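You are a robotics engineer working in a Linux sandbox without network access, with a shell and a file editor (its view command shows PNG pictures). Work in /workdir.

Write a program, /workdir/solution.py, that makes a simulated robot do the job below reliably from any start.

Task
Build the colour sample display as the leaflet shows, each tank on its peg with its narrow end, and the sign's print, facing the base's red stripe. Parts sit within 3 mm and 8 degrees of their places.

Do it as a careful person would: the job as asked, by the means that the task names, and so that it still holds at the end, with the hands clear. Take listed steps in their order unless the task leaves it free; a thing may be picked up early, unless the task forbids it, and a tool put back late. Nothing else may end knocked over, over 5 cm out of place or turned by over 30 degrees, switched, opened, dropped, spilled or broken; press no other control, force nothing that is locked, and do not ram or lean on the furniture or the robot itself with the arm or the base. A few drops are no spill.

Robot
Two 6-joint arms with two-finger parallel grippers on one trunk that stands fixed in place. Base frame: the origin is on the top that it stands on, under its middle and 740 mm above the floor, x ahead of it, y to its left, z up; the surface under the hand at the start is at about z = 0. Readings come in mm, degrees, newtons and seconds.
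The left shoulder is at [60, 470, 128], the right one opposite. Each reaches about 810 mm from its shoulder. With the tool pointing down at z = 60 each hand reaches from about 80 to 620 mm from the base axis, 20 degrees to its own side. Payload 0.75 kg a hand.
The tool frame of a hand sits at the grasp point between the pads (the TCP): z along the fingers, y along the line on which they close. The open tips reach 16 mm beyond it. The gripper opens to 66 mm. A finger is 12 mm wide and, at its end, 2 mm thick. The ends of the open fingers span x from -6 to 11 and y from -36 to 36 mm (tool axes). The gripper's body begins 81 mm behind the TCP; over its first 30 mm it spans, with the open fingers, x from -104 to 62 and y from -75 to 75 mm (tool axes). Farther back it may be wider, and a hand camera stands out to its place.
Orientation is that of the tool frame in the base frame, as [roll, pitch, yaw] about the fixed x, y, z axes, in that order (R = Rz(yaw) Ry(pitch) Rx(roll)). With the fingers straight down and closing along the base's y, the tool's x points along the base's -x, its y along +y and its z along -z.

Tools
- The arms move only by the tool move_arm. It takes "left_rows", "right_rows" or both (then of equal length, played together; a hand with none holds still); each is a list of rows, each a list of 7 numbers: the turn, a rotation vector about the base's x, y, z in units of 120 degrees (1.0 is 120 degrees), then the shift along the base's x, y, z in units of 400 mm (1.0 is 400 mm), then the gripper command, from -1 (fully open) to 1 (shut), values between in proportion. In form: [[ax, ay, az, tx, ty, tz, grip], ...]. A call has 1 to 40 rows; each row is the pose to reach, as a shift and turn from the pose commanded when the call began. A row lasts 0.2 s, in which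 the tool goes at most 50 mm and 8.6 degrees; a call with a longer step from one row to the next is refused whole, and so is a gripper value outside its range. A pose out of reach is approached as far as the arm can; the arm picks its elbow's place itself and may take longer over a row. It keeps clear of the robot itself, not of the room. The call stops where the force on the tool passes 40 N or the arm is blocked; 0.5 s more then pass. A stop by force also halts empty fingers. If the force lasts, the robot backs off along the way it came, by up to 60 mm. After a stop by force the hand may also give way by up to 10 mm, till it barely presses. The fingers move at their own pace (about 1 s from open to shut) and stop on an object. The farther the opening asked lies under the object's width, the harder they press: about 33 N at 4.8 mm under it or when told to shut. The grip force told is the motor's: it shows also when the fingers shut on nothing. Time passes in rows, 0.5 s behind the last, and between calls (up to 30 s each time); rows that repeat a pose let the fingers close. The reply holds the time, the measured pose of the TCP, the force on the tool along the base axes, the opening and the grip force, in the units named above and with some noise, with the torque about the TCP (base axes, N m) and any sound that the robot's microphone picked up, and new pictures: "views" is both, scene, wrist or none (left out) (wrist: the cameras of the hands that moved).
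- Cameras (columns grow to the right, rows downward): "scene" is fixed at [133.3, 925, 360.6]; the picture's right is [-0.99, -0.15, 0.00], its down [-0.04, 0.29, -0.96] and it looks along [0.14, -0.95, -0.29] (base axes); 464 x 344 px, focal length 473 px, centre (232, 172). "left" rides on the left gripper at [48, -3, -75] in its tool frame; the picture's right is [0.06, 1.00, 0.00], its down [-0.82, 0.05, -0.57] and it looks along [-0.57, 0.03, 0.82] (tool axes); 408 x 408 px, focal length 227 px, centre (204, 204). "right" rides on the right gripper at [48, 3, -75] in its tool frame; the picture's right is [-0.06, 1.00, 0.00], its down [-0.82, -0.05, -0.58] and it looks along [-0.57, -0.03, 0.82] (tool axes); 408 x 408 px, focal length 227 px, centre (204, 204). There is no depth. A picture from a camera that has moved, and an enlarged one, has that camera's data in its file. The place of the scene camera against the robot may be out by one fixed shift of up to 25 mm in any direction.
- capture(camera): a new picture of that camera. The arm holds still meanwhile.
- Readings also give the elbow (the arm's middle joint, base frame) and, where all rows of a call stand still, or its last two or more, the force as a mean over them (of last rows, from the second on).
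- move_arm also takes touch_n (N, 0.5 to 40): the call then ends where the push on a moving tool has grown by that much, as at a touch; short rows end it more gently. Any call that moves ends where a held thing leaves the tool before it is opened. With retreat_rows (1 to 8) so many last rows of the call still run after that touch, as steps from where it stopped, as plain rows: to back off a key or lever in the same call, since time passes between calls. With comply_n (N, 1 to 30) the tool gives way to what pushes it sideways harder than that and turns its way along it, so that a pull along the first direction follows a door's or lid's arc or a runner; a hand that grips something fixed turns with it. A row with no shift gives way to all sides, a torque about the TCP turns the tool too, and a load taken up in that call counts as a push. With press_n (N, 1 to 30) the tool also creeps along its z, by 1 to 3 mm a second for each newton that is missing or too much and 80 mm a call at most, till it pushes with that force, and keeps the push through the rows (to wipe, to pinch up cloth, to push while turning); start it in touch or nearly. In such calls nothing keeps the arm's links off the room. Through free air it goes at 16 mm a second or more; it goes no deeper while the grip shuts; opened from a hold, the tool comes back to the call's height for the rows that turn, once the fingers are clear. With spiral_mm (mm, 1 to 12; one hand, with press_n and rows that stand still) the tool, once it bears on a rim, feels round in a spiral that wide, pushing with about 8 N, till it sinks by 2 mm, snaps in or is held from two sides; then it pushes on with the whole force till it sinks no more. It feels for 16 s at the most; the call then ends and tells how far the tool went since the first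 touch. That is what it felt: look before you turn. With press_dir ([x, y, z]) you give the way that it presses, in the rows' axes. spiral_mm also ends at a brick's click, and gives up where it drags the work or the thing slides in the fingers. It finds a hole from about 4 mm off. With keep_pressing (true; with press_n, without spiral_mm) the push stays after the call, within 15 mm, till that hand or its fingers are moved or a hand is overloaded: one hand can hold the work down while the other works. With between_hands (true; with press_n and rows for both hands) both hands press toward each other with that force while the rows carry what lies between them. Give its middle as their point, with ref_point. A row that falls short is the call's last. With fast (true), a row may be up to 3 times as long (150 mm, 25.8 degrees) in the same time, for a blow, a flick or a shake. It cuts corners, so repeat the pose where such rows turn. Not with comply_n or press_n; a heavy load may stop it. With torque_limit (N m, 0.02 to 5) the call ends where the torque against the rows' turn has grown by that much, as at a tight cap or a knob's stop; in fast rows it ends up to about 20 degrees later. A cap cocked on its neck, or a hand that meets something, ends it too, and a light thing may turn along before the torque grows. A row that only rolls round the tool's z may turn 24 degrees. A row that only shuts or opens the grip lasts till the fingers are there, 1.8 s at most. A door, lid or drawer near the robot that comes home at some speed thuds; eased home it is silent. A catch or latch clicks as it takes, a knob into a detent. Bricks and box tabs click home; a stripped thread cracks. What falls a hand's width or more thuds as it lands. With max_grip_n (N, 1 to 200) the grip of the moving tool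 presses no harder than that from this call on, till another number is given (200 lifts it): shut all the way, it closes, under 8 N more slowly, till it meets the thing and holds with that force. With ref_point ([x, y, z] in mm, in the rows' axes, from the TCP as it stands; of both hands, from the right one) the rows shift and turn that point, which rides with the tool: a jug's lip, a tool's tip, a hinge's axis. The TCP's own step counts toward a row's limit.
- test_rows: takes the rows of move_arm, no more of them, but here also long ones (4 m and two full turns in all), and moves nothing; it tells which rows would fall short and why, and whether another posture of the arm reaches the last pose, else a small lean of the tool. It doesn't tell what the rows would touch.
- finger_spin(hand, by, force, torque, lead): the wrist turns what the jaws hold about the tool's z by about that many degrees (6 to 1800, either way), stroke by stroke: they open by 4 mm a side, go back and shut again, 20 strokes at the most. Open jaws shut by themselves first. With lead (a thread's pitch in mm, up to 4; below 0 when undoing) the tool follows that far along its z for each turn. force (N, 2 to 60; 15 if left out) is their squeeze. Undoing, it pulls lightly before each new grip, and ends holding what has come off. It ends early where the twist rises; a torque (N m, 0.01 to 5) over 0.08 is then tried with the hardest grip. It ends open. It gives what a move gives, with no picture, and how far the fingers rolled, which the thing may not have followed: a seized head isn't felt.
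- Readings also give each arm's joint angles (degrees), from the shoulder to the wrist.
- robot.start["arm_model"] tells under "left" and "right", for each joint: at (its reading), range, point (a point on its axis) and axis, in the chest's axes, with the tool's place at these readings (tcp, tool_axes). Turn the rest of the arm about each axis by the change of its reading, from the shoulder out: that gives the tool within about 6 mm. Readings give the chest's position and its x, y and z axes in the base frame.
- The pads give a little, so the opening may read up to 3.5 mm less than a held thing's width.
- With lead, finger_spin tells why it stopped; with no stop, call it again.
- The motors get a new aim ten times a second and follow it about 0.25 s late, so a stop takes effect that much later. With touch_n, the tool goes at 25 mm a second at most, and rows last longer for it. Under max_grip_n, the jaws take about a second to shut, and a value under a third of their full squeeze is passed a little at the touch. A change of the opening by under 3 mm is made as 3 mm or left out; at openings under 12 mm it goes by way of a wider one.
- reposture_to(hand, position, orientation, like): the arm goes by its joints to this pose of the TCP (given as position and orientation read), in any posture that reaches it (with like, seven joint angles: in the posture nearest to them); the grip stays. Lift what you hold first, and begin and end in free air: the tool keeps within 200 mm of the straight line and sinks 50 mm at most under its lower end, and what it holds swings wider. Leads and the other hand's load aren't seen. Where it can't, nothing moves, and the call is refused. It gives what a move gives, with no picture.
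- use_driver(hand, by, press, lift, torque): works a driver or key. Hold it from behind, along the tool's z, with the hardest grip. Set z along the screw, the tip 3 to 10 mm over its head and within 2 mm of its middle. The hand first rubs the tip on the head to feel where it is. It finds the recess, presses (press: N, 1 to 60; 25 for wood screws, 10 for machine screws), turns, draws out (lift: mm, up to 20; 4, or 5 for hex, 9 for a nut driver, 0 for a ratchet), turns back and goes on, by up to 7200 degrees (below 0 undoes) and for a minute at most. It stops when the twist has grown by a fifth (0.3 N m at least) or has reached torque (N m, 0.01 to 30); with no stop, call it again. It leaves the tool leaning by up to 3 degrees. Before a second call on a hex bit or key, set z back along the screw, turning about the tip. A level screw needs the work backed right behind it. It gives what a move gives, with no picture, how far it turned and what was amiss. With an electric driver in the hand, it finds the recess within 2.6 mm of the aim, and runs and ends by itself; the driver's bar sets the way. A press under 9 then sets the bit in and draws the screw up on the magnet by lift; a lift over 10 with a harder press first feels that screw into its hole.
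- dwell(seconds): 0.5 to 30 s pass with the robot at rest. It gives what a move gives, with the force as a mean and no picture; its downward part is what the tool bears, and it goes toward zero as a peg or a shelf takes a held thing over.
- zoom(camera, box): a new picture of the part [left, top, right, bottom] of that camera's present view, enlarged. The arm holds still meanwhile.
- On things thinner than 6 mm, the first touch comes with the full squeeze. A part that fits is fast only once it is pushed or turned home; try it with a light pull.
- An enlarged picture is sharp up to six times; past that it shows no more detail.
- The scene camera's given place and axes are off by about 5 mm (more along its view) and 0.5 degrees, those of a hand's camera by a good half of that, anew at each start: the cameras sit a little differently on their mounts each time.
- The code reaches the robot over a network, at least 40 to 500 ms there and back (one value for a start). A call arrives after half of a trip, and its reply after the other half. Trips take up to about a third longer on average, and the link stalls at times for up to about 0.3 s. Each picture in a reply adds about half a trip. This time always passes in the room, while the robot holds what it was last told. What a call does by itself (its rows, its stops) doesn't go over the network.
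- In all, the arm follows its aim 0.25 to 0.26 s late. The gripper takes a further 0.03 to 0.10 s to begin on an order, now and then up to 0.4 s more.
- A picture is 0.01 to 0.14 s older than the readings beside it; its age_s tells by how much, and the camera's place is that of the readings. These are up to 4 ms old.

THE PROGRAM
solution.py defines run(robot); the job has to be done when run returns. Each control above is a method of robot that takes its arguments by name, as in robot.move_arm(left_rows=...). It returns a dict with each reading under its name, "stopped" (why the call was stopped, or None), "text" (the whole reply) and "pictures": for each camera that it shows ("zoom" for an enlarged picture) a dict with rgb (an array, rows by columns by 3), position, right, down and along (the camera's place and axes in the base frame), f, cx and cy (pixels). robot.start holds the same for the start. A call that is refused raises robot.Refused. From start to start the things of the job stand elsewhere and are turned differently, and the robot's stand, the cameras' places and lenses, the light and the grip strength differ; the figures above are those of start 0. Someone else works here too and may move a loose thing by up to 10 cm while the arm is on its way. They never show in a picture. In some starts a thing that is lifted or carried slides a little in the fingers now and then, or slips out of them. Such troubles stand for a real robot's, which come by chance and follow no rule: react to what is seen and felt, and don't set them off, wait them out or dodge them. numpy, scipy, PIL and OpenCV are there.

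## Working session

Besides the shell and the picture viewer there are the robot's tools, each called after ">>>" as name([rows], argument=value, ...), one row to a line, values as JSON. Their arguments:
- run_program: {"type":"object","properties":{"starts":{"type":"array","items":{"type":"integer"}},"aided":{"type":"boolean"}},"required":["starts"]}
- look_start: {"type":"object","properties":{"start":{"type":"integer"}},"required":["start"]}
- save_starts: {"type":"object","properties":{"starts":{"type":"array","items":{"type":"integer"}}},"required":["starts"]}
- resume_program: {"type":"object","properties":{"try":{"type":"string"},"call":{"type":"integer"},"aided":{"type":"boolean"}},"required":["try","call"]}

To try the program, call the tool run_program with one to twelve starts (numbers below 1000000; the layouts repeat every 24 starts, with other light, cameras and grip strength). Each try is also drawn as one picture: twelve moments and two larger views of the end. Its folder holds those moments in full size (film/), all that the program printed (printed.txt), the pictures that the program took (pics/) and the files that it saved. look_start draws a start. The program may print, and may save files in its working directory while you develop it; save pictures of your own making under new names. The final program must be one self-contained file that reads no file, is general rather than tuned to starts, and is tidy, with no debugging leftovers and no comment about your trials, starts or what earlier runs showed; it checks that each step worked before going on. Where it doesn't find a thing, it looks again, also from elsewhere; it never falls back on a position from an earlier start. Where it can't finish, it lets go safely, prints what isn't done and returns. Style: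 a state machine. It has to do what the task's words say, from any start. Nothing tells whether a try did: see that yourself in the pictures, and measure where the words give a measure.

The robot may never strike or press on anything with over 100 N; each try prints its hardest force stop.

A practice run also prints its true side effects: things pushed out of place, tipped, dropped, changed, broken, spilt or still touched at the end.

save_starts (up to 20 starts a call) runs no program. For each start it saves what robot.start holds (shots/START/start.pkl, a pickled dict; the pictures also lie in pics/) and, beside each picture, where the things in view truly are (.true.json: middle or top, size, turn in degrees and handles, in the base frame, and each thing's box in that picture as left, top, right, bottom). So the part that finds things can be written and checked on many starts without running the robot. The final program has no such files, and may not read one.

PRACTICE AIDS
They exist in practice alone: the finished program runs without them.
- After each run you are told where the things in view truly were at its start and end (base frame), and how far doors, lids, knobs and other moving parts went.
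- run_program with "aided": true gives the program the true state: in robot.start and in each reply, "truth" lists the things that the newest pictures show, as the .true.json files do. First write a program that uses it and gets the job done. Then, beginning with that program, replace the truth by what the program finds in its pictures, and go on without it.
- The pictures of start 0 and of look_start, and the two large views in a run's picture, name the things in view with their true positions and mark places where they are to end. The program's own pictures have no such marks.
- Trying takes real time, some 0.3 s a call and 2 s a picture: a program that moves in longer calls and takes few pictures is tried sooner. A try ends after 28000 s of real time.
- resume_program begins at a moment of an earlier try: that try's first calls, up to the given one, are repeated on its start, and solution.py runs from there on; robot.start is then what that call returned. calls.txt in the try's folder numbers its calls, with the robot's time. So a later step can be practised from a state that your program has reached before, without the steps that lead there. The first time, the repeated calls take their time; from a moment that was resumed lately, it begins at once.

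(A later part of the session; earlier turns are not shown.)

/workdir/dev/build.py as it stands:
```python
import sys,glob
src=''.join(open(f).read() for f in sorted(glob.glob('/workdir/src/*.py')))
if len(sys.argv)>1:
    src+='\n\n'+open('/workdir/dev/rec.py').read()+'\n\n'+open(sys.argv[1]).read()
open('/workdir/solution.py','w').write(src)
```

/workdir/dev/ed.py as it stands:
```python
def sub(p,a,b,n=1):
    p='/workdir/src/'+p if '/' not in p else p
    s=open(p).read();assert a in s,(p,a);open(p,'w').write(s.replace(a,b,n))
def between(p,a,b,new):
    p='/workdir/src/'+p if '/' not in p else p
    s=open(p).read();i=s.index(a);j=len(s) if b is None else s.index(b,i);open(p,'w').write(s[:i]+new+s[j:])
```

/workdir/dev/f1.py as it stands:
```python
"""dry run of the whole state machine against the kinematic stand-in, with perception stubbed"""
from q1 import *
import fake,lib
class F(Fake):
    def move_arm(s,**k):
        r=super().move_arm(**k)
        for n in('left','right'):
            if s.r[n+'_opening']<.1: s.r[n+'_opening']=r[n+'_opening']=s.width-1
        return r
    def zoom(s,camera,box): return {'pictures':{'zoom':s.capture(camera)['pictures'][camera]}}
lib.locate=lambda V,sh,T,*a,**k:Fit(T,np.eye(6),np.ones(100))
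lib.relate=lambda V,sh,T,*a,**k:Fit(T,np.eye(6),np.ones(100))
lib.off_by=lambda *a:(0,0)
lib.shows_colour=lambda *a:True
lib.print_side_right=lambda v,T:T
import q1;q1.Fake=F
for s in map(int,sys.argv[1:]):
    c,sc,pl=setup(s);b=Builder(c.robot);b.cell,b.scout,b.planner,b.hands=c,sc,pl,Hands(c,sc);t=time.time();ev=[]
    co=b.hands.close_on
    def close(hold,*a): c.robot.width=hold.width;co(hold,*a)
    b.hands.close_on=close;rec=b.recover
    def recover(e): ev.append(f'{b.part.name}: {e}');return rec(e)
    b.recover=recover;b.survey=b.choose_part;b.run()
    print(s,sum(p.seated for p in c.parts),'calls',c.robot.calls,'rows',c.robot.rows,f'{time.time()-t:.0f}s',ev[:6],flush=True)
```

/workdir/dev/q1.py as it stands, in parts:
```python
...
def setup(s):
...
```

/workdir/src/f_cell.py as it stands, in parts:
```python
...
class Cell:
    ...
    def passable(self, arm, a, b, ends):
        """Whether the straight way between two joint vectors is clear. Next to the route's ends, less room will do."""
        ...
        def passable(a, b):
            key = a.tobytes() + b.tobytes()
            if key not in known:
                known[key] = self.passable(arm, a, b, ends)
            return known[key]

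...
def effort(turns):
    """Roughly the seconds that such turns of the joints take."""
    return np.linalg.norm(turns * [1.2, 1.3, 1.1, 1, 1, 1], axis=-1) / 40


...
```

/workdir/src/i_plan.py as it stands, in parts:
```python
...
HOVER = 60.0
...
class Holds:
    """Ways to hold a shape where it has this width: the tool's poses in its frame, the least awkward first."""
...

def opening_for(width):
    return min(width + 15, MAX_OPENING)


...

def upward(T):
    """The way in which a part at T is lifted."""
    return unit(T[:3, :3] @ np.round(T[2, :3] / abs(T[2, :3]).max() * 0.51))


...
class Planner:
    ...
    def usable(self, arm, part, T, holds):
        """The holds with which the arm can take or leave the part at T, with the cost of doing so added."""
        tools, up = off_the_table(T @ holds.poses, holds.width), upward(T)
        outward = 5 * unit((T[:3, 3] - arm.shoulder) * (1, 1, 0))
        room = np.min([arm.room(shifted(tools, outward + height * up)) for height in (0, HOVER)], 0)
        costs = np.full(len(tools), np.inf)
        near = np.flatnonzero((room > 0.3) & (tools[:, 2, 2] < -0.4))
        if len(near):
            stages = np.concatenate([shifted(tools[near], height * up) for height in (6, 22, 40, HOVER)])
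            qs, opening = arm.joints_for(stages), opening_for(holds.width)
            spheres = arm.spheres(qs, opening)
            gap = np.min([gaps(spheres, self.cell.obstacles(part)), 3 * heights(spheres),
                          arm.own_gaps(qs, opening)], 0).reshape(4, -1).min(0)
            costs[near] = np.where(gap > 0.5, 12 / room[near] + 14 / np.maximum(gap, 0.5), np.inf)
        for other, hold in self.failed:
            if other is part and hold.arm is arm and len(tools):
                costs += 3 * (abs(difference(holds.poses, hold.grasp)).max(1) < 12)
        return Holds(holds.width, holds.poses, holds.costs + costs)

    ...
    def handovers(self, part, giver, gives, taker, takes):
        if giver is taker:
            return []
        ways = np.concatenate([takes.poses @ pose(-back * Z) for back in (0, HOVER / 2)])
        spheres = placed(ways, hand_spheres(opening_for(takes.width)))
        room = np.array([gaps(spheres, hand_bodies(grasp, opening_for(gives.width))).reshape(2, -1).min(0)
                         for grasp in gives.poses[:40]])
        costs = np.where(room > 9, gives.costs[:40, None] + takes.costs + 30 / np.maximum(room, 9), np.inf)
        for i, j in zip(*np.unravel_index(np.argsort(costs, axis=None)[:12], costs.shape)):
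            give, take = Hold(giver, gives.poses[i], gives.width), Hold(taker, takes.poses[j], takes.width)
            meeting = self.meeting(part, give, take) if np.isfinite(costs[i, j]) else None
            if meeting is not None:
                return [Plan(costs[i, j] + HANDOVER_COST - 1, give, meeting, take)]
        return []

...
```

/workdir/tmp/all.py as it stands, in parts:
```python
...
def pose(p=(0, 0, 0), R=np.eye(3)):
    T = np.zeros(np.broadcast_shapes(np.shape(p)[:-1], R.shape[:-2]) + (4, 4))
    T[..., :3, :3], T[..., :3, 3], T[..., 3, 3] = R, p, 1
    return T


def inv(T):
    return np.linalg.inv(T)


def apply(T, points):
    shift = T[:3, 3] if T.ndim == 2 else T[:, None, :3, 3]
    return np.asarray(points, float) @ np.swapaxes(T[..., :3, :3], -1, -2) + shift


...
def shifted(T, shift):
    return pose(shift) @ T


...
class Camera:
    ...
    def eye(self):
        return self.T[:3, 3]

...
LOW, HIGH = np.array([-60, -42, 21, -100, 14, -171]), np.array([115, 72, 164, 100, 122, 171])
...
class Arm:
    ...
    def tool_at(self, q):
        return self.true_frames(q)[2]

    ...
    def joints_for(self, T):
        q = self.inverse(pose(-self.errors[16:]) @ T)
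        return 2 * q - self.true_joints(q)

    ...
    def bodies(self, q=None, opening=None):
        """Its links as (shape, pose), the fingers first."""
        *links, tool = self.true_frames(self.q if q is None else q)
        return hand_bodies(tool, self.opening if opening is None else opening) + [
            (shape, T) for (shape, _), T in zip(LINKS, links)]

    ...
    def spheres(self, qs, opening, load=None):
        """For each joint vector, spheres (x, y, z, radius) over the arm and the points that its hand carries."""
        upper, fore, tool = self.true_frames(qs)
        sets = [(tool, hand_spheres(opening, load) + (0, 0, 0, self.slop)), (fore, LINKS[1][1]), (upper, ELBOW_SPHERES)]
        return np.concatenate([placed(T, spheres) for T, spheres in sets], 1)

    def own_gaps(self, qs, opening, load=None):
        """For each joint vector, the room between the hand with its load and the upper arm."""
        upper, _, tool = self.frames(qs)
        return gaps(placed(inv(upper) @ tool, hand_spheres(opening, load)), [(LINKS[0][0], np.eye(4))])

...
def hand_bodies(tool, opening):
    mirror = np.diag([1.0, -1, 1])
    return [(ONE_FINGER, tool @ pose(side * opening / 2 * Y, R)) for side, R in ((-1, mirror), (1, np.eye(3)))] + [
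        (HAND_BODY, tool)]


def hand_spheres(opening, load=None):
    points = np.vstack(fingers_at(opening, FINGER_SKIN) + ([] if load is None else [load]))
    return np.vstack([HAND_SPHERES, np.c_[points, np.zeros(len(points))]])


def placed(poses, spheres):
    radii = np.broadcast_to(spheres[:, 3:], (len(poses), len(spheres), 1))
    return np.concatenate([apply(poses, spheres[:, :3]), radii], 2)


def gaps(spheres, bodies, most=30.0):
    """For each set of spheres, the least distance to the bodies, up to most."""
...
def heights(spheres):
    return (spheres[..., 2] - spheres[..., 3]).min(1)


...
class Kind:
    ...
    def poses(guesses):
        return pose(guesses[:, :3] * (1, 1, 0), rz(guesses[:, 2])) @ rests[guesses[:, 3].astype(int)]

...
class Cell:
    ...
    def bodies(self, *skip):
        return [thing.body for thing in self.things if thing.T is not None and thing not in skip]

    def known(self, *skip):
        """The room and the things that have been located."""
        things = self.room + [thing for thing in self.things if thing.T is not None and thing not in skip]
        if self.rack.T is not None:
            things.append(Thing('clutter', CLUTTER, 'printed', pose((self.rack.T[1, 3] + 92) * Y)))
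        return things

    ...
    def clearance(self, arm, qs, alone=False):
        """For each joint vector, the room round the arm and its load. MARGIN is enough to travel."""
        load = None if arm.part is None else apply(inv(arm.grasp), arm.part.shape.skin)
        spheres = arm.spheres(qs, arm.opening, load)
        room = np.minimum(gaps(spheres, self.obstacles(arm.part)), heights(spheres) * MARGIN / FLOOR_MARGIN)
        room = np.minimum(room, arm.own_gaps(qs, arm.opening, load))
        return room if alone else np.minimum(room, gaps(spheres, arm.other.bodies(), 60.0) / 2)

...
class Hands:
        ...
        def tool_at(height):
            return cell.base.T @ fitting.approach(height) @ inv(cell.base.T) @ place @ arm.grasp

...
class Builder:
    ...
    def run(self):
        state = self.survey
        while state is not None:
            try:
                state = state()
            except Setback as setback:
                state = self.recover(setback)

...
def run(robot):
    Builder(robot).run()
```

```bash
cd /workdir && cat > dev/f2.py <<'E'
import sys;A=sys.argv[1:];sys.argv=sys.argv[:1]
from f1 import *
class Stop(Exception): pass
for s in map(int,A):
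    c,sc,pl=setup(s);b=Builder(c.robot);b.cell,b.scout,b.planner,b.hands=c,sc,pl,Hands(c,sc);t=time.time();ev=[]
    co=b.hands.close_on
    def close(hold,*a): c.robot.width=hold.width;co(hold,*a)
    b.hands.close_on=close;tv=c.travel;n=[0]
    def travel(arm,goal):
        r=tv(arm,goal)
        if not r:
            qs=np.array([arm.q,goal]);load=None if arm.part is None else apply(inv(arm.grasp),arm.part.shape.skin);sp=arm.spheres(qs,arm.opening,load)
            print(s,b.part.name,arm.name,arm.part and 'loaded',arm.q,goal,'other',arm.other.q,c.clearance(arm,qs),[(t.name,gaps(sp,[t.body])) for t in c.known(arm.part) if gaps(sp,[t.body]).min()<18],'own',arm.own_gaps(qs,arm.opening,load),'other',gaps(sp,arm.other.bodies(),60.),heights(sp))
            n[0]+=1
            if n[0]>2: raise Stop
        return r
    c.travel=travel;b.survey=b.choose_part
    try: b.run()
    except Stop: pass
E
(python3 dev/f2.py 12 > tmp/o1 2>&1 & python3 dev/f2.py 8 > tmp/o2 2>&1; wait; cat tmp/o1 tmp/o2)
```

```text
12 side panel right None [ 48.98  -1.02  73.23  -0.   108.84  48.77] [  69.59   37.28   39.41   -5.82   83.75 -135.24] other [40.43 33.48 68.53 20.99 97.24 67.79] [30.   7.5] [('side panel', array([30. ,  7.5]))] own [30. 30.] other [60.   46.86] [270.61 195.24]
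12 side panel right None [ 48.98  -1.02  73.23  -0.   108.84  48.77] [ 41.11  -7.09 103.13  20.61  59.11 119.33] other [ 62.89  37.51  51.25  -2.33  73.76 154.4 ] [30.   7.5] [('side panel', array([30. ,  7.5]))] own [30. 30.] other [60.   46.86] [270.61 214.94]
12 side panel right None [ 48.98  -1.02  73.23  -0.   108.84  48.77] [ 56.72  11.88  78.33  -1.79  64.91 136.63] other [ 55.93  16.28  94.48  -3.98  36.75 151.63] [30.   7.5] [('side panel', array([30. ,  7.5]))] own [30. 30.] other [60.   46.86] [270.61 208.59]
8 red tank right loaded [  20.95  -20.69  142.64   15.92   71.31 -136.86] [ 78.94  38.41  62.77  18.58  69.81 -66.05] other [ 13.89 -22.29  98.74  -0.53 102.53   0.38] [21.92 12.18] [('fixtures', array([30.  , 12.18]))] own [21.92 30.  ] other [60. 60.] [62.29 60.  ]
8 red tank right loaded [  20.95  -20.69  142.64   15.92   71.31 -136.86] [ 80.87  53.37  34.98  18.81  84.8  -70.43] other [ 13.89 -22.29  98.74  -0.53 102.53   0.38] [21.92  7.84] [('fixtures', array([30.  ,  7.84]))] own [21.92 30.  ] other [60. 60.] [62.29 60.  ]
8 sign right loaded [ 38.34  41.29  47.83  32.53  80.53 111.67] [  73.69    5.69   90.45  -22.42   62.74 -130.67] other [ 14.03 -23.03 100.92  -0.25 101.9   -0.08] [23.85 30.  ] [] own [30. 30.] other [60. 60.] [ 88.25 156.  ]
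```

```bash
cd /workdir && cat > dev/e1.py <<'E'
from ed import *
between('f_cell.py','    def route(self','    def travel','''    def vias(self, arm, start, goal):
        """Joint vectors worth passing through: first those that lead up and away from the ends, then any."""
        def hoisted(q, angle):
            return q + angle * np.array([0, -1, 0, 0, 1, 0])

        yield goal
        for step in (1, 2, 3.5, 6):
            for q in (start, goal):
                tool = arm.tool_at(q)
                yield hoisted(q, 5 * step)
                yield from (arm.joints_for(T) for T in (shifted(tool, 35 * step * Z), tool @ pose(-35 * step * Z)))
            yield hoisted((start + goal) / 2, 7 * step)
        for _ in range(150):
            shares = np.clip(self.rng.normal(self.rng.random(), 0.4, 6), 0, 1)
            yield hoisted(start + (goal - start) * shares + self.rng.normal(0, 12, 6), self.rng.uniform(0, 35))

    def route(self, arm, goal):
        """Joint vectors that lead to the goal through free air, or None. Ways are grown from both ends."""
        def extended(ways, q):
            nearest = sorted(ways, key=lambda way: effort(way[-1] - q))[:2]
            return next((way + [q] for way in nearest if self.passable(arm, way[-1], q, ends)), None)

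        ends = list(zip((arm.q, goal), self.clearance(arm, np.array([arm.q, goal]))))
        trees = [[arm.q]], [[goal]]
        for q in self.vias(arm, arm.q, goal):
            out, back = (extended(ways, q if q is goal else np.clip(q, LOW + 2, HIGH - 2)) for ways in trees)
            if out and back:
                way, route = out + back[-2::-1], []
                while len(way) > 1:
                    k = next(k for k in range(len(way) - 1, 0, -1) if k == 1 or self.passable(arm, way[0], way[k], ends))
                    way = way[k:]
                    route.append(way[0])
                return route
            for ways, way in zip(trees, (out, back)):
                if way and q is not goal:
                    ways.append(way)
        return None

''')
E
cd dev && python3 e1.py && cd .. && (python3 dev/f1.py 12 2 17 > tmp/o1 2>&1 & python3 dev/f1.py 8 13 18 > tmp/o2 2>&1; wait; cat tmp/o1 tmp/o2 | grep -v 'earlier step')
```

```text
12 13 calls 558 rows 2308 205s ['side panel: no free way', 'side panel: no free way', 'side panel: no free way', 'green tank: the fingers did not get round the part', 'green tank: the fingers did not get round the part']
2 13 calls 611 rows 2285 118s ['side panel: the fingers did not get round the part', 'side panel: the fingers did not get round the part', 'side panel: the fingers did not get round the part', 'red tank: the fingers did not get round the part']
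17 13 calls 575 rows 2537 115s ['purple tank: the fingers did not get round the part', 'orange tank: the fingers did not get round the part']
8 13 calls 673 rows 2768 177s ['black tank: the fingers did not get round the part', 'orange tank: the fingers did not get round the part', 'orange tank: the fingers did not get round the part', 'sign: the fingers did not get round the part', 'sign: the fingers did not get round the part']
13 13 calls 493 rows 2016 127s []
18 13 calls 569 rows 2281 116s ['shelf: the fingers did not get round the part', 'red tank: the fingers did not get round the part', 'orange tank: the fingers did not get round the part']
```

```bash
cd /workdir && cat > dev/e1.py <<'E'
from ed import *
sub('i_plan.py','''        near = np.flatnonzero((room > 0.3) & (tools[:, 2, 2] < -0.4))
''','''        clear = clear_of(part, inv(T) @ shifted(tools, HOVER * up), holds.width)
        near = np.flatnonzero((room > 0.3) & (tools[:, 2, 2] < -0.4) & clear)
''')
sub('i_plan.py','''def upward(T):''','''def clear_of(part, tools, width):
    """At which of the tool poses, given in the part's frame, the open hand is off the part."""
    return gaps(placed(tools, hand_spheres(opening_for(width))), [(part.shape, np.eye(4))]) > 11


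def upward(T):''')
between('i_plan.py','        ways = np.concatenate([takes','        for i, j in zip','''        gives, takes = (holds.rated(np.where(clear_of(part, holds.poses @ pose(-HOVER * Z), holds.width), 0, np.inf))
                        for holds in (gives, takes))
        if not len(gives.poses) or not len(takes.poses):
            return []
        ways = np.concatenate([takes.poses @ pose(-back * Z) for back in (0, HOVER / 2)])
        spheres = placed(ways, hand_spheres(opening_for(takes.width)))
        room = np.array([gaps(spheres, hand_bodies(grasp, opening_for(gives.width))).reshape(2, -1).min(0)
                         for grasp in gives.poses[:40]])
        costs = np.where(room > 9, gives.costs[:40, None] + takes.costs + 30 / np.maximum(room, 9), np.inf)
''')
sub('i_plan.py','''

def opening_for''','''
    def rated(self, extra):
        return Holds(self.width, self.poses, self.costs + extra)


def opening_for''')
sub('i_plan.py','return Holds(holds.width, holds.poses, holds.costs + costs)','return holds.rated(costs)')
E
cd dev && python3 e1.py && cd .. && (python3 dev/f1.py 12 > tmp/o1 2>&1 & python3 dev/q1.py 6 7 8 12 14 15 16 17 18 22 > tmp/o2 2>&1; wait; cat tmp/o1 tmp/o2 | grep -v 'earlier step'); python3 dev/build.py dev/x6.py
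```

```text
12 13 calls 545 rows 2158 93s ['side panel: the fingers did not get round the part', 'yellow tank: the fingers did not get round the part']
6 l2 l2 l2 r2 rR12 r5 r3 r3 r9 r4 rR16 r4 l2 11s
7 l2 l5 l2 r2 l7 r6 r3 r3 rR11 NONE r3 rR13 l2 10s
8 l2 l2 l3 r2 rR12 r3 rR15 r3 rR21 rR14 rR12 r3 lH10 17s
12 lH14 l2 l2 r2 r3 r3 r3 l6 r3 r3 rR17 rR12 l2 12s
14 l3 lH15 l2 rH11 rR12 r4 r4 r11 rR17 r3 r5 r6 l2 11s
15 lH13 l2 l2 r2 r3 r3 r3 lR12 r3 NONE r9 rR11 l2 8s
16 l4 l2 l2 r2 r3 NONE r3 rR11 r3 r3 r3 r5 l2 11s
17 l2 lH12 l2 r2 rR10 lR16 r3 r3 rR11 r3 r3 r3 l2 11s
18 l2 lH12 l2 r3 r12 rR16 r3 rR13 r3 r3 r14 r3 l3 5s
22 l4 l2 l2 r6 r5 r4 l4 rR15 r3 rR12 r3 r6 l2 6s
```

>>> run_program(starts=[0,1,2,3,4,5,6,7], aided=true)

```text
start 0: the program ran to its end; ended at 365 s after 216 calls; force stops 0; side effects: none; picture: runs/014_start0/film.png
truly, at the start (base frame, mm): black display base middle [227.0, 12.0, 10.0], turned -170.0 degrees; stepped side panel middle [333.0, 395.0, 64.0], turned -98.0 degrees; stepped side panel middle [339.0, 440.0, 64.0], turned -98.0 degrees; pegged shelf middle [261.0, 238.0, 20.0], turned 4.0 degrees; pegged shelf middle [279.0, -164.0, 23.0], turned 9.0 degrees; red sample tank middle [427.0, -39.0, 13.0], turned -91.0 degrees; orange sample tank middle [364.0, -290.0, 13.0], turned 129.0 degrees; yellow sample tank middle [571.0, -222.0, 13.0], turned -38.0 degrees; green sample tank middle [208.0, -266.0, 13.0], turned -85.0 degrees; blue sample tank middle [123.0, -280.0, 13.0], turned 34.0 degrees; purple sample tank middle [284.0, -338.0, 13.0], turned -86.0 degrees; black sample tank middle [418.0, -428.0, 13.0], turned 107.0 degrees; white sample tank middle [457.0, -351.0, 13.0], turned -11.0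 degrees; teal header sign middle [317.0, 352.0, 40.0], turned -8.0 degrees; shelf rest middle [279.0, -164.0, 8.0], turned 9.0 degrees; shelf rest middle [377.0, 231.0, 8.0], turned -19.0 degrees
truly, at the end (base frame, mm): black display base middle [227.0, 12.0, 10.0], turned -170.0 degrees; stepped side panel middle [341.0, 23.0, 66.0], turned -170.0 degrees; stepped side panel middle [339.0, 440.0, 64.0], turned -98.0 degrees; pegged shelf middle [261.0, 238.0, 20.0], turned 4.0 degrees; pegged shelf middle [279.0, -164.0, 23.0], turned 9.0 degrees; red sample tank middle [427.0, -39.0, 13.0], turned -91.0 degrees; orange sample tank middle [364.0, -290.0, 13.0], turned 129.0 degrees; yellow sample tank middle [571.0, -222.0, 13.0], turned -38.0 degrees; green sample tank middle [208.0, -266.0, 13.0], turned -85.0 degrees; blue sample tank middle [123.0, -280.0, 13.0], turned 34.0 degrees; purple sample tank middle [284.0, -338.0, 13.0], turned -86.0 degrees; black sample tank middle [418.0, -428.0, 13.0], turned 107.0 degrees; white sample tank middle [457.0, -351.0, 13.0], turned -11.0 degrees; teal header sign middle [317.0, 352.0, 40.0], turned -8.0 degrees; teal vinyl stripe middle [352.0, 536.0, 70.0], turned -180.0 degrees; slotted rack middle [324.0, 397.0, 9.0], turned -98.0 degrees
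Not done: side panel, there is no way to take it to its place.
Not done: shelf, as an earlier step is not done.
Not done: shelf, as an earlier step is not done.
Not done: blue tank, as an earlier step is not done.
Not done: purple tank, as an earlier step is not done.
Not done: black tank, as an earlier step is not done.
Not done: white tank, as an earlier step is not done.
Not done: red tank, as an earlier step is not done.
Not done: orange tank, as an earlier step is not done.
Not done: yellow tank, as an earlier step is not done.
Not done: green tank, as an earlier step is not done.
Not done: sign, as an earlier step is not done.

start 1: the program ran to its end; ended at 1898 s after 1522 calls; force stops 1, the hardest at 40 N; side effects: sd header is still touched; picture: runs/014_start1/film.png
truly, at the start (base frame, mm): black display base middle [311.0, 57.0, 10.0], turned -82.0 degrees; stepped side panel middle [299.0, 362.0, 64.0], turned -85.0 degrees; stepped side panel middle [296.0, 407.0, 64.0], turned -85.0 degrees; pegged shelf middle [504.0, 121.0, 15.0], turned -92.0 degrees; pegged shelf middle [400.0, -178.0, 23.0], turned 1.0 degrees; orange sample tank middle [210.0, -284.0, 13.0], turned -86.0 degrees; yellow sample tank middle [436.0, -480.0, 13.0], turned -110.0 degrees; blue sample tank middle [395.0, -307.0, 13.0], turned 97.0 degrees; black sample tank middle [356.0, -395.0, 13.0], turned 10.0 degrees; white sample tank middle [492.0, -269.0, 13.0], turned -101.0 degrees; teal header sign middle [294.0, 317.0, 40.0], turned 5.0 degrees; shelf rest middle [400.0, -178.0, 8.0], turned 1.0 degrees; shelf rest middle [395.0, 248.0, 8.0], turned 3.0 degrees; sample display leaflet middle [655.0, -35.0, 133.0], turned -88.0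 degrees; slotted rack middle [290.0, 361.0, 9.0], turned -85.0 degrees
truly, at the end (base frame, mm): black display base middle [311.0, 56.0, 10.0], turned -82.0 degrees; stepped side panel middle [303.0, 171.0, 66.0], turned -81.0 degrees; stepped side panel middle [336.0, -55.0, 66.0], turned -82.0 degrees; pegged shelf middle [338.0, 61.0, 95.0], turned -82.0 degrees; pegged shelf middle [275.0, 52.0, 57.0], turned -82.0 degrees; red sample tank middle [264.0, 132.0, 69.0], turned -82.0 degrees; orange sample tank middle [272.0, 78.0, 69.0], turned -82.0 degrees; yellow sample tank middle [280.0, 25.0, 69.0], turned -81.0 degrees; green sample tank middle [288.0, -29.0, 69.0], turned -82.0 degrees; blue sample tank middle [326.0, 141.0, 107.0], turned -82.0 degrees; purple sample tank middle [334.0, 87.0, 107.0], turned -82.0 degrees; black sample tank middle [342.0, 34.0, 107.0], turned -82.0 degrees; white sample tank middle [350.0, -19.0, 107.0], turned -82.0 degrees; teal header sign middle [247.0, 420.0, 281.0], turned 168.0 degrees; slotted rack middle [290.0, 362.0, 9.0], turned -85.0 degrees; short black film piece middle [380.0, 612.0, 70.0], turned -180.0 degrees
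Not done: sign, the part does not go in.

start 2: the program ran to its end; ended at 1612 s after 1184 calls; force stops 0; side effects: none; picture: runs/014_start2/film.png
truly, at the start (base frame, mm): black display base middle [326.0, -72.0, 10.0], turned -91.0 degrees; stepped side panel middle [296.0, 325.0, 64.0], turned -88.0 degrees; stepped side panel middle [295.0, 370.0, 64.0], turned -88.0 degrees; pegged shelf middle [197.0, 168.0, 23.0], turned 169.0 degrees; pegged shelf middle [124.0, -271.0, 16.0], turned 2.0 degrees; red sample tank middle [461.0, -432.0, 13.0], turned 77.0 degrees; orange sample tank middle [466.0, -131.0, 13.0], turned -70.0 degrees; yellow sample tank middle [303.0, -398.0, 13.0], turned 50.0 degrees; green sample tank middle [495.0, -568.0, 13.0], turned -91.0 degrees; blue sample tank middle [614.0, -353.0, 13.0], turned -20.0 degrees; purple sample tank middle [472.0, -261.0, 13.0], turned -173.0 degrees; black sample tank middle [561.0, -452.0, 13.0], turned 118.0 degrees; white sample tank middle [486.0, -341.0, 13.0], turned -171.0 degrees; teal header sign middle [289.0, 280.0, 40.0], turned 2.0 degrees; shelf rest middle [265.0, 169.0, 8.0], turned -2.0 degrees; shelf rest middle [305.0, -266.0, 8.0], turned -3.0 degrees
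truly, at the end (base frame, mm): black display base middle [326.0, -73.0, 10.0], turned -91.0 degrees; stepped side panel middle [337.0, 41.0, 66.0], turned -91.0 degrees; stepped side panel middle [333.0, -187.0, 66.0], turned -91.0 degrees; pegged shelf middle [290.0, -72.0, 57.0], turned 89.0 degrees; pegged shelf middle [354.0, -73.0, 95.0], turned -91.0 degrees; red sample tank middle [292.0, 9.0, 69.0], turned -91.0 degrees; orange sample tank middle [429.0, -377.0, 13.0], turned -113.0 degrees; yellow sample tank middle [290.0, -98.0, 69.0], turned -91.0 degrees; green sample tank middle [288.0, -153.0, 69.0], turned -92.0 degrees; blue sample tank middle [355.0, 8.0, 107.0], turned -91.0 degrees; purple sample tank middle [354.0, -46.0, 107.0], turned -91.0 degrees; black sample tank middle [353.0, -100.0, 107.0], turned -91.0 degrees; white sample tank middle [352.0, -154.0, 107.0], turned -91.0 degrees; teal header sign middle [396.0, -74.0, 132.0], turned -91.0 degrees; teal vinyl stripe middle [402.0, 436.0, 70.0], turned -180.0 degrees; short black film piece middle [380.0, 512.0, 70.0], turned -180.0 degrees
Not done: orange tank, the part does not show where it should be.

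start 3: the program ran to its end; ended at 1544 s after 973 calls; force stops 0; side effects: none; picture: runs/014_start3/film.png
truly, at the start (base frame, mm): black display base middle [277.0, -36.0, 10.0], turned 4.0 degrees; stepped side panel middle [325.0, 347.0, 64.0], turned -94.0 degrees; stepped side panel middle [328.0, 391.0, 64.0], turned -94.0 degrees; pegged shelf middle [380.0, 159.0, 23.0], turned -9.0 degrees; pegged shelf middle [330.0, -247.0, 23.0], turned 9.0 degrees; red sample tank middle [403.0, -363.0, 13.0], turned -17.0 degrees; orange sample tank middle [389.0, -471.0, 13.0], turned 126.0 degrees; yellow sample tank middle [597.0, -302.0, 13.0], turned -153.0 degrees; green sample tank middle [235.0, -352.0, 13.0], turned 47.0 degrees; blue sample tank middle [500.0, -387.0, 13.0], turned 151.0 degrees; purple sample tank middle [515.0, -141.0, 13.0], turned -126.0 degrees; black sample tank middle [218.0, -438.0, 13.0], turned 179.0 degrees; white sample tank middle [485.0, -6.0, 13.0], turned -7.0 degrees; teal header sign middle [313.0, 302.0, 40.0], turned -4.0 degrees; shelf rest middle [380.0, 159.0, 8.0], turned -9.0 degrees; shelf rest middle [330.0, -247.0, 8.0], turned 9.0 degrees
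truly, at the end (base frame, mm): black display base middle [277.0, -36.0, 10.0], turned 4.0 degrees; stepped side panel middle [163.0, -34.0, 66.0], turned 4.0 degrees; stepped side panel middle [390.0, -19.0, 66.0], turned 4.0 degrees; pegged shelf middle [280.0, -71.0, 57.0], turned 4.0 degrees; pegged shelf middle [275.0, -7.0, 95.0], turned -176.0 degrees; red sample tank middle [199.0, -77.0, 69.0], turned 3.0 degrees; orange sample tank middle [252.0, -73.0, 69.0], turned 4.0 degrees; yellow sample tank middle [307.0, -69.0, 69.0], turned 3.0 degrees; green sample tank middle [361.0, -65.0, 69.0], turned 4.0 degrees; blue sample tank middle [194.0, -13.0, 107.0], turned 4.0 degrees; purple sample tank middle [248.0, -10.0, 107.0], turned 5.0 degrees; black sample tank middle [302.0, -5.0, 107.0], turned 4.0 degrees; white sample tank middle [356.0, -1.0, 107.0], turned 5.0 degrees; teal header sign middle [272.0, 34.0, 132.0], turned 4.0 degrees; teal vinyl stripe middle [402.0, 486.0, 70.0], turned -180.0 degrees; short black film piece middle [380.0, 562.0, 70.0], turned -180.0 degrees
Not done: orange tank, it was not found.

start 4: the program ran to its end; ended at 1297 s after 895 calls; force stops 0; side effects: none; picture: runs/014_start4/film.png
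truly, at the start (base frame, mm): black display base middle [298.0, -23.0, 10.0], turned -83.0 degrees; stepped side panel middle [329.0, 344.0, 64.0], turned -87.0 degrees; stepped side panel middle [327.0, 389.0, 64.0], turned -87.0 degrees; pegged shelf middle [413.0, 225.0, 23.0], turned 4.0 degrees; pegged shelf middle [391.0, -226.0, 23.0], turned 2.0 degrees; red sample tank middle [509.0, -420.0, 13.0], turned -90.0 degrees; orange sample tank middle [435.0, -331.0, 13.0], turned -73.0 degrees; yellow sample tank middle [301.0, -492.0, 13.0], turned -167.0 degrees; green sample tank middle [275.0, -311.0, 13.0], turned -57.0 degrees; blue sample tank middle [353.0, -393.0, 13.0], turned -22.0 degrees; purple sample tank middle [565.0, -361.0, 13.0], turned -84.0 degrees; black sample tank middle [197.0, -402.0, 13.0], turned -11.0 degrees; white sample tank middle [468.0, -113.0, 13.0], turned -130.0 degrees; teal header sign middle [322.0, 299.0, 40.0], turned 3.0 degrees; shelf rest middle [367.0, 228.0, 8.0], turned -12.0 degrees; shelf rest middle [391.0, -226.0, 8.0], turned 2.0 degrees
truly, at the end (base frame, mm): black display base middle [298.0, -22.0, 10.0], turned -83.0 degrees; stepped side panel middle [294.0, 92.0, 66.0], turned -83.0 degrees; stepped side panel middle [321.0, -135.0, 66.0], turned -83.0 degrees; pegged shelf middle [327.0, -19.0, 95.0], turned -83.0 degrees; pegged shelf middle [263.0, -27.0, 57.0], turned -84.0 degrees; red sample tank middle [254.0, 54.0, 69.0], turned -84.0 degrees; orange sample tank middle [259.0, 0.0, 69.0], turned -84.0 degrees; yellow sample tank middle [266.0, -53.0, 69.0], turned -83.0 degrees; green sample tank middle [271.0, -107.0, 69.0], turned -83.0 degrees; blue sample tank middle [317.0,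 61.0, 107.0], turned -83.0 degrees; purple sample tank middle [323.0, 7.0, 107.0], turned -83.0 degrees; black sample tank middle [330.0, -46.0, 107.0], turned -83.0 degrees; white sample tank middle [336.0, -100.0, 107.0], turned -83.0 degrees; teal header sign middle [368.0, -12.0, 132.0], turned -83.0 degrees; teal vinyl stripe middle [402.0, 486.0, 70.0], turned -180.0 degrees; short black film piece middle [380.0, 562.0, 70.0], turned -180.0 degrees

start 5: the program ran to its end; ended at 660 s after 375 calls; force stops 1, the hardest at 42 N; side effects: none; picture: runs/014_start5/film.png
truly, at the start (base frame, mm): black display base middle [304.0, 12.0, 10.0], turned 178.0 degrees; stepped side panel middle [461.0, 352.0, 64.0], turned -102.0 degrees; stepped side panel middle [471.0, 396.0, 64.0], turned -102.0 degrees; pegged shelf middle [376.0, 170.0, 23.0], turned 2.0 degrees; pegged shelf middle [248.0, -176.0, 7.0], turned -163.0 degrees; red sample tank middle [499.0, -142.0, 13.0], turned 159.0 degrees; orange sample tank middle [438.0, -378.0, 13.0], turned -66.0 degrees; yellow sample tank middle [582.0, -477.0, 13.0], turned 27.0 degrees; green sample tank middle [529.0, -393.0, 13.0], turned 63.0 degrees; blue sample tank middle [448.0, -285.0, 13.0], turned 85.0 degrees; purple sample tank middle [572.0, -284.0, 13.0], turned -118.0 degrees; black sample tank middle [198.0, -412.0, 13.0], turned 35.0 degrees; white sample tank middle [231.0, -327.0, 13.0], turned -123.0 degrees; teal header sign middle [443.0, 310.0, 40.0], turned -12.0 degrees; shelf rest middle [376.0, -214.0, 8.0], turned -3.0 degrees; shelf rest middle [376.0, 170.0, 8.0], turned 2.0 degrees
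truly, at the end (base frame, mm): black display base middle [304.0, 11.0, 10.0], turned 178.0 degrees; stepped side panel middle [418.0, -2.0, 66.0], turned 178.0 degrees; stepped side panel middle [190.0, 6.0, 66.0], turned 178.0 degrees; pegged shelf middle [306.0, 47.0, 57.0], turned 178.0 degrees; pegged shelf middle [249.0, -181.0, 7.0], turned -162.0 degrees; orange sample tank middle [438.0, -378.0, 13.0], turned -66.0 degrees; yellow sample tank middle [582.0, -477.0, 13.0], turned 27.0 degrees; green sample tank middle [529.0, -393.0, 13.0], turned 63.0 degrees; blue sample tank middle [448.0, -285.0, 13.0], turned 85.0 degrees; purple sample tank middle [572.0, -284.0, 13.0], turned -118.0 degrees; black sample tank middle [198.0, -412.0, 13.0], turned 35.0 degrees; white sample tank middle [231.0, -327.0, 13.0], turned -123.0 degrees; teal header sign middle [442.0, 310.0, 40.0], turned -12.0 degrees; teal vinyl stripe middle [402.0, 486.0, 70.0], turned -180.0 degrees; short black film piece middle [380.0, 562.0, 70.0], turned -180.0 degrees; slotted rack middle [452.0, 354.0, 9.0], turned -102.0 degrees
Not done: shelf, there is no way to take it to its place.
Not done: blue tank, as an earlier step is not done.
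Not done: purple tank, as an earlier step is not done.
Not done: black tank, as an earlier step is not done.
Not done: white tank, as an earlier step is not done.
Not done: red tank, as an earlier step is not done.
Not done: orange tank, as an earlier step is not done.
Not done: yellow tank, as an earlier step is not done.
Not done: green tank, as an earlier step is not done.
Not done: sign, as an earlier step is not done.

start 6: the program ran to its end; ended at 1617 s after 1257 calls; force stops 2, the hardest at 41 N; side effects: none; picture: runs/014_start6/film.png
truly, at the start (base frame, mm): black display base middle [271.0, 43.0, 10.0], turned 168.0 degrees; stepped side panel middle [341.0, 355.0, 64.0], turned -74.0 degrees; stepped side panel middle [329.0, 398.0, 64.0], turned -74.0 degrees; pegged shelf middle [377.0, 225.0, 23.0], turned -7.0 degrees; pegged shelf middle [277.0, -129.0, 17.0], turned -179.0 degrees; red sample tank middle [359.0, -441.0, 13.0], turned 4.0 degrees; orange sample tank middle [316.0, -305.0, 13.0], turned -180.0 degrees; yellow sample tank middle [664.0, -272.0, 13.0], turned -105.0 degrees; green sample tank middle [216.0, -264.0, 13.0], turned -149.0 degrees; blue sample tank middle [20.0, -305.0, 13.0], turned 22.0 degrees; purple sample tank middle [483.0, -250.0, 13.0], turned -76.0 degrees; black sample tank middle [363.0, -226.0, 13.0], turned -92.0 degrees; white sample tank middle [427.0, -348.0, 13.0], turned 73.0 degrees; teal header sign middle [345.0, 309.0, 40.0], turned 16.0 degrees; shelf rest middle [356.0, -153.0, 8.0], turned 9.0 degrees; shelf rest middle [364.0, 221.0, 8.0], turned 16.0 degrees
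truly, at the end (base frame, mm): black display base middle [270.0, 42.0, 10.0], turned 169.0 degrees; stepped side panel middle [380.0, 11.0, 66.0], turned 169.0 degrees; stepped side panel middle [157.0, 56.0, 66.0], turned 169.0 degrees; pegged shelf middle [265.0, 15.0, 95.0], turned 169.0 degrees; pegged shelf middle [277.0, 78.0, 57.0], turned 169.0 degrees; red sample tank middle [356.0, 62.0, 69.0], turned 169.0 degrees; orange sample tank middle [304.0, 72.0, 69.0], turned 169.0 degrees; yellow sample tank middle [251.0, 83.0, 69.0], turned 169.0 degrees; green sample tank middle [198.0, 94.0, 69.0], turned 169.0 degrees; blue sample tank middle [344.0, 0.0, 107.0], turned 169.0 degrees; purple sample tank middle [291.0, 10.0, 107.0], turned 169.0 degrees; black sample tank middle [238.0, 20.0, 107.0], turned 169.0 degrees; white sample tank middle [185.0, 31.0, 107.0], turned 168.0 degrees; teal header sign middle [219.0, -19.0, 103.0], turned 169.0 degrees; slotted rack middle [332.0, 352.0, 9.0], turned -74.0 degrees; shelf rest middle [364.0, 221.0, 8.0], turned 16.0 degrees
Not done: sign, there is no way to take it to its place.

start 7: the program ran to its end; ended at 1891 s after 1258 calls; force stops 1, the hardest at 40 N; side effects: none; picture: runs/014_start7/film.png
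truly, at the start (base frame, mm): black display base middle [271.0, 36.0, 10.0], turned -87.0 degrees; stepped side panel middle [442.0, 393.0, 64.0], turned -86.0 degrees; stepped side panel middle [439.0, 437.0, 64.0], turned -86.0 degrees; pegged shelf middle [277.0, 243.0, 23.0], turned 1.0 degrees; pegged shelf middle [192.0, -170.0, 23.0], turned -7.0 degrees; red sample tank middle [376.0, -386.0, 13.0], turned 160.0 degrees; orange sample tank middle [610.0, -207.0, 13.0], turned 12.0 degrees; yellow sample tank middle [514.0, -234.0, 13.0], turned -60.0 degrees; green sample tank middle [140.0, -320.0, 13.0], turned -100.0 degrees; blue sample tank middle [415.0, -8.0, 13.0], turned -97.0 degrees; purple sample tank middle [527.0, -377.0, 13.0], turned 81.0 degrees; black sample tank middle [225.0, -402.0, 13.0], turned 105.0 degrees; white sample tank middle [390.0, -278.0, 13.0], turned -70.0 degrees; teal header sign middle [437.0, 347.0, 40.0], turned 4.0 degrees; shelf rest middle [234.0, -187.0, 8.0], turned -5.0 degrees; shelf rest middle [277.0, 243.0, 8.0], turned 1.0 degrees
truly, at the end (base frame, mm): black display base middle [271.0, 36.0, 10.0], turned -87.0 degrees; stepped side panel middle [274.0, 151.0, 66.0], turned -87.0 degrees; stepped side panel middle [288.0, -77.0, 66.0], turned -87.0 degrees; pegged shelf middle [300.0, 38.0, 95.0], turned 93.0 degrees; pegged shelf middle [235.0, 34.0, 57.0], turned 93.0 degrees; red sample tank middle [231.0, 115.0, 69.0], turned -87.0 degrees; orange sample tank middle [234.0, 61.0, 69.0], turned -87.0 degrees; yellow sample tank middle [237.0, 8.0, 69.0], turned -87.0 degrees; green sample tank middle [240.0, -46.0, 69.0], turned -87.0 degrees; blue sample tank middle [295.0, 118.0, 107.0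], turned -87.0 degrees; purple sample tank middle [600.0, -368.0, 13.0], turned -54.0 degrees; black sample tank middle [301.0, 11.0, 107.0], turned -87.0 degrees; white sample tank middle [305.0, -43.0, 107.0], turned -87.0 degrees; teal header sign middle [341.0, 41.0, 132.0], turned -87.0 degrees; teal vinyl stripe middle [352.0, 536.0, 70.0], turned -180.0 degrees; short black film piece middle [330.0, 612.0, 70.0], turned -180.0 degrees
Not done: purple tank, it was not found.
```

```bash
cd /workdir; ls runs/014_start4; cat runs/014_start4/trace.txt | cut -c1-210 | head -90
```

```text
calls.txt
film
film.png
log.pkl
pics
printed.txt
solution.py
trace.txt
[0 0s] == survey 
[25 43s] == calibrate 
[48 109s]  calibrated right True 11 [296.1 -20.   20. ] y-83.0 t0.1
[67 157s]  calibrated left True 12 [296.3 -19.8  20. ] y-83.0 t0.1
[67 157s] == take_stock 
[67 157s]  walls [ 795. -630.]
[67 157s]  identify leaflet [572.8 -10.2  -0.6] y-89.5 t0.1 0.6s
[67 157s]  identify stock [315.4 347.1  20. ] y-87.1 t0.2 2.7s
[69 168s]  recognise stock True [315.7 347.3  19.6] y-86.9 t0.2 d [ 0.3 -0.1  0.2  0.3  0.2 -0.3] q [0.85, 0.46] 1.1s
[69 168s]  identify shelf [ 390.5 -222.1   23.8] y2.2 t0.4 0.9s
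[69 168s]  identify shelf [408.8 229.3  24.3] y-175.7 t0.4 0.9s
[69 168s]  identify blue tank [ 354.8 -391.6    0.1] y-15.2 t0.0 1.2s
[69 168s]  identify purple tank [ 566.8 -357.3    0.5] y-87.1 t0.0 1.3s
[69 168s]  identify red tank [ 511.6 -417.9   -0.1] y-91.1 t0.0 1.4s
[69 168s]  identify orange tank [ 435.6 -327.6    0.1] y-75.8 t0.0 1.2s
[69 168s]  identify yellow tank [ 302.4 -489.7    0.6] y-164.3 t0.0 1.5s
[69 168s]  identify green tank [ 276.  -309.7    0.2] y-53.5 t0.0 1.6s
[69 168s]  identify black tank [ 195.3 -401.4   -0.2] y-17.2 t0.0 7.5s
[69 168s]  identify white tank [ 467.2 -108.3    1.4] y-131.1 t0.0 2.3s
[69 168s] == find_part side panel
[71 191s]  recognise side panel True [324.9 347.8  19.9] y-87.0 t0.1 d [-0.1 -0.  -0.1  0.3  0.1  0.2] q [0.83] 0.1s
[71 191s]  plan ('2.0', 'left', 'D', 6, array([ 0.,  2., 51.]), 'lean 0', 'goal [291.3  94.4  20. ]') 0.3s
[71 191s] == pick side panel
[74 198s]  recognise side panel True [324.2 347.1  19.9] y-87.0 t0.2 d [-0.1 -0.1  0.  -0.7 -0.8  0. ] q [0.95] 0.1s
[78 203s]   settle 3 steps, off 0.4
[79 204s]   closed 5.2
[81 207s]  plan ('0.7', 'left', 'D', 6, array([-0.,  2., 51.]), 'lean 0', 'goal [291.3  94.4  20. ]') 0.1s
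[81 207s] == seat side panel
[84 214s]   observer True 1.7s
[86 214s]   measure anchor 0.91/54 4.3 anchor 0.82/108 1.0 q 0.81/344 d [-0.1 -0.3  0.1  1.9 -0.  -0. ] rel [ 0.2 -0.1 -0.2  0.1  3.3 60.8] 0.4s
[89 217s]   measure anchor 0.90/37 0.5 anchor 0.80/106 1.0 q 0.90/410 d [ 0.1  0.5 -0.1 -0.8  0.7  0.4] rel [-0.2 -0.   0.3 -0.5  0.1 29. ] 0.5s
[93 222s]   settle 4 steps, off 1.3
[99 228s]   press 6 steps [ 0.3 -1.2  0. ] 0.6 push [ -1.5  -0.8 -11.9]
[101 228s]   measure anchor 0.89/54 6.3 anchor 0.81/40 0.8 q 0.75/277 d [ 0.6  0.2 -0.2  0.1 -0.  -0.4] rel [-0.1  0.1 -0.1  1.2  0.3  0.2] 0.4s
[106 233s]   measure anchor 0.96/95 1.2 anchor 0.89/61 0.8 q 0.86/429 d [ 0.1 -0.2 -0.1  0.3 -0.4  0.6] rel [ 0.2  0.  -0.1  0.5  0.3  0.6] 0.5s
[106 233s] == find_part side panel
[110 240s]  recognise side panel True [322.6 393.2  20.4] y-86.9 t0.2 d [ 0.1 -0.  -0.   0.4  0.5  0.6] q [0.85] 0.1s
[110 240s]  plan ('11.9', 'left', 'H', 6, array([ 0. ,  2. , 52.3]), 'lean 15', 'goal [190.7  46.  117.5]') 0.3s
[110 240s] == pick side panel
[114 246s]  recognise side panel True [322.2 392.3  20.1] y-86.9 t0.1 d [-0.1 -0.  -0.  -0.4 -0.9 -0.3] q [0.95] 0.1s
[117 250s]   settle 2 steps, off 1.2
[118 251s]   closed 5.2
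[120 254s]  plan ('10.8', 'left', 'H', 6, array([-0. ,  2. , 52.3]), 'lean 15', 'goal [315.7 -80.5  90. ]') 0.2s
[120 254s] == hand_over side panel
[134 282s]   settle 6 steps, off 1.2
[135 283s]   closed 5.2
[138 287s]  plan ('1.2', 'right', 'D', 6, array([ -0. , -58. ,  17.1]), 'lean 30', 'goal [ 319.2 -131.8   20.1]') 0.1s
[138 287s] == seat side panel
[143 311s]   observer True 2.4s
[145 311s]   measure anchor 0.86/41 0.1 anchor 0.88/258 0.4 q 0.89/350 d [ 1.  -2.9  0.9  7.4  2.5 -7. ] rel [ 2.8  0.1  0.8  0.3  7.4 48.8] 1.3s
[148 314s]   measure anchor 0.85/78 4.6 anchor 0.97/219 0.5 q 0.83/305 d [ 0.4  0.4  0.1  1.   0.7 -0.2] rel [-0.2  0.7  0.4 -3.4 -1.3 28.9] 1.7s
[154 322s]   settle 6 steps, off 1.6
[169 338s]   press 15 steps [1.4 3.7 0. ] 0.6 push [  1.1 -11.9 -18.2]
[171 338s]   measure anchor 0.90/75 4.7 anchor 0.93/183 0.7 q 0.43/146 d [-0.5 -5.  -1.1  0.4 -1.4 10.3] rel [ 5.2 -0.5 -0.8 -2.   2.  11. ] 1.9s
[175 343s]   measure anchor 0.85/49 0.3 anchor 0.95/236 0.5 q 0.47/184 d [-0.   0.9  0.1 -1.7  1.1 -3.3] rel [-0.7  0.3 -0.2 -0.8  0.  25.9] 1.7s
[187 358s]   settle 12 steps, off 1.2
[198 370s]   press 11 steps [1.8 4.4 0. ] 2.5 push [ -1.2 -14.2 -26.1]
[200 370s]   measure anchor 0.89/78 3.2 anchor 0.95/187 0.9 q 0.46/169 d [ 0.8 -6.5  0.   2.4  0.7 15.1] rel [ 7.   0.3  0.5 -4.5  4.7 17.6] 1.9s
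[204 375s]   measure anchor 0.86/57 0.8 anchor 0.95/230 0.5 q 0.48/199 d [ 0.6 -2.4  0.2  2.9  1.7  3.7] rel [ 2.7  0.4  0.5 -1.4  2.1 32.5] 1.5s
[209 383s]   settle 5 steps, off 1.2
[219 394s]   press 10 steps [2.  4.3 0. ] 10.4 push [ -5.6 -15.6 -25.2]
[221 394s]   measure anchor 0.92/82 2.6 anchor 0.96/183 0.9 q 0.46/170 d [ 0.8 -5.7 -0.2  2.2  1.3  7.4] rel [ 6.5  0.5  0.4 -5.   4.7 17.8] 2.0s
[225 399s]   measure anchor 0.88/78 0.6 anchor 0.96/233 0.5 q 0.41/168 d [ 0.5 -0.9  0.  -0.2  0.9  0.9] rel [ 0.8  0.4 -0.  -0.5  0.4 29.5] 1.7s
[231 408s]   settle 6 steps, off 0.6
[235 412s]   press 4 steps [1.1 1.4 0. ] 15.1 push [ 0.  -4.5 -7.7]
[237 412s]   measure anchor 0.90/84 2.8 anchor 0.95/203 0.6 q 0.51/183 d [ 0.  -0.1 -0.2  0.7  0.8  0.1] rel [ 0.3  0.4 -0.3 -1.9  2.  15.2] 1.8s
[238 415s] !!! SETBACK the part does not go in openings [65.5, 5.2]
[239 417s]  plan ('1.2', 'right', 'D', 6, array([ -1.5, -62.1,  15.6]), 'lean 7', 'goal [ 319.2 -131.8   20.1]') 0.1s
[239 417s] == seat side panel
[240 420s]   observer True 2.2s
[242 420s]   measure anchor 0.93/119 0.8 anchor 0.97/295 0.8 q 0.85/363 d [  2.1 -13.6   0.    5.9   1.7   7.5] rel [14.9  0.8 -0.1 -1.6  8.  70.7] 1.3s
[245 423s]   measure anchor 0.96/159 1.5 anchor 0.96/238 0.7 q 0.73/274 d [-0.  -0.1  0.2  0.4  1.4 -0.8] rel [ 0.3 -0.1  0.6 -1.5  1.3 29.1] 1.3s
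[257 438s]   settle 12 steps, off 1.5
[265 447s]   press 8 steps [-0.6 -0.8  0. ] -0.7 push [  2.1  -1.6 -10.4]
[267 447s]   measure anchor 0.94/108 1.9 anchor 0.97/209 0.9 q 0.78/195 d [0.3 0.3 0.1 0.3 0.6 0.1] rel [-0.3  0.6  0.2  0.2 -0.3 -0.6] 0.5s
[272 451s]   measure anchor 0.96/212 3.0 anchor 0.97/250 1.1 q 0.86/256 d [-0.2 -0.3 -0.2  0.1 -0.5  0.6] rel [ 0.3 -0.2 -0.2  0.5  0.   0.6] 0.5s
[272 451s] == find_part shelf
[275 458s]  recognise shelf True [ 390.9 -222.6   23.5] y2.2 t0.3 d [-0.2 -0.   0.1  0.4 -0.5 -0.3] q [0.92] 0.1s
[275 458s]  plan ('2.2', 'right', 'D', 56, array([ 0. ,  0. , -3.2]), 'lean 15', 'goal [260.5 -24.2  55.9]') 1.0s
[275 458s] == pick shelf
[277 463s]  recognise shelf True [ 391.3 -222.3   23.2] y2.2 t0.1 d [-0.2  0.2 -0.   0.4  0.3 -0.3] q [0.88] 0.1s
[282 469s]   settle 4 steps, off 1.5
[283 471s]   closed 55.4
[285 474s]  plan ('0.9', 'right', 'D', 56, array([-0. ,  0. , -3.2]), 'lean 15', 'goal [260.5 -24.2  55.9]') 0.5s
[285 474s] == seat shelf
[290 490s]   observer True 2.6s
[292 490s]   measure anchor 0.90/64 0.6 anchor 0.86/261 0.6 q 0.89/524 d [-0.3 -0.2 -0.1 -0.4  0.7 -5.2] rel [ 0.4 -0.1 -0.3 -3.  -6.6 54.1] 1.4s
[295 493s]   measure anchor 0.70/42 0.7 anchor 0.91/285 0.8 q 0.91/501 d [ 0.1 -0.  -0.1 -0.3  1.2 -0.1] rel [ 0.4  0.3 -0.  -4.  -7.4 24.3] 0.6s
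[300 500s]   settle 5 steps, off 0.4
[307 507s]   press 7 steps [0.  2.5 0. ] 0.6 push [  0.5  -6.7 -16.8]
```

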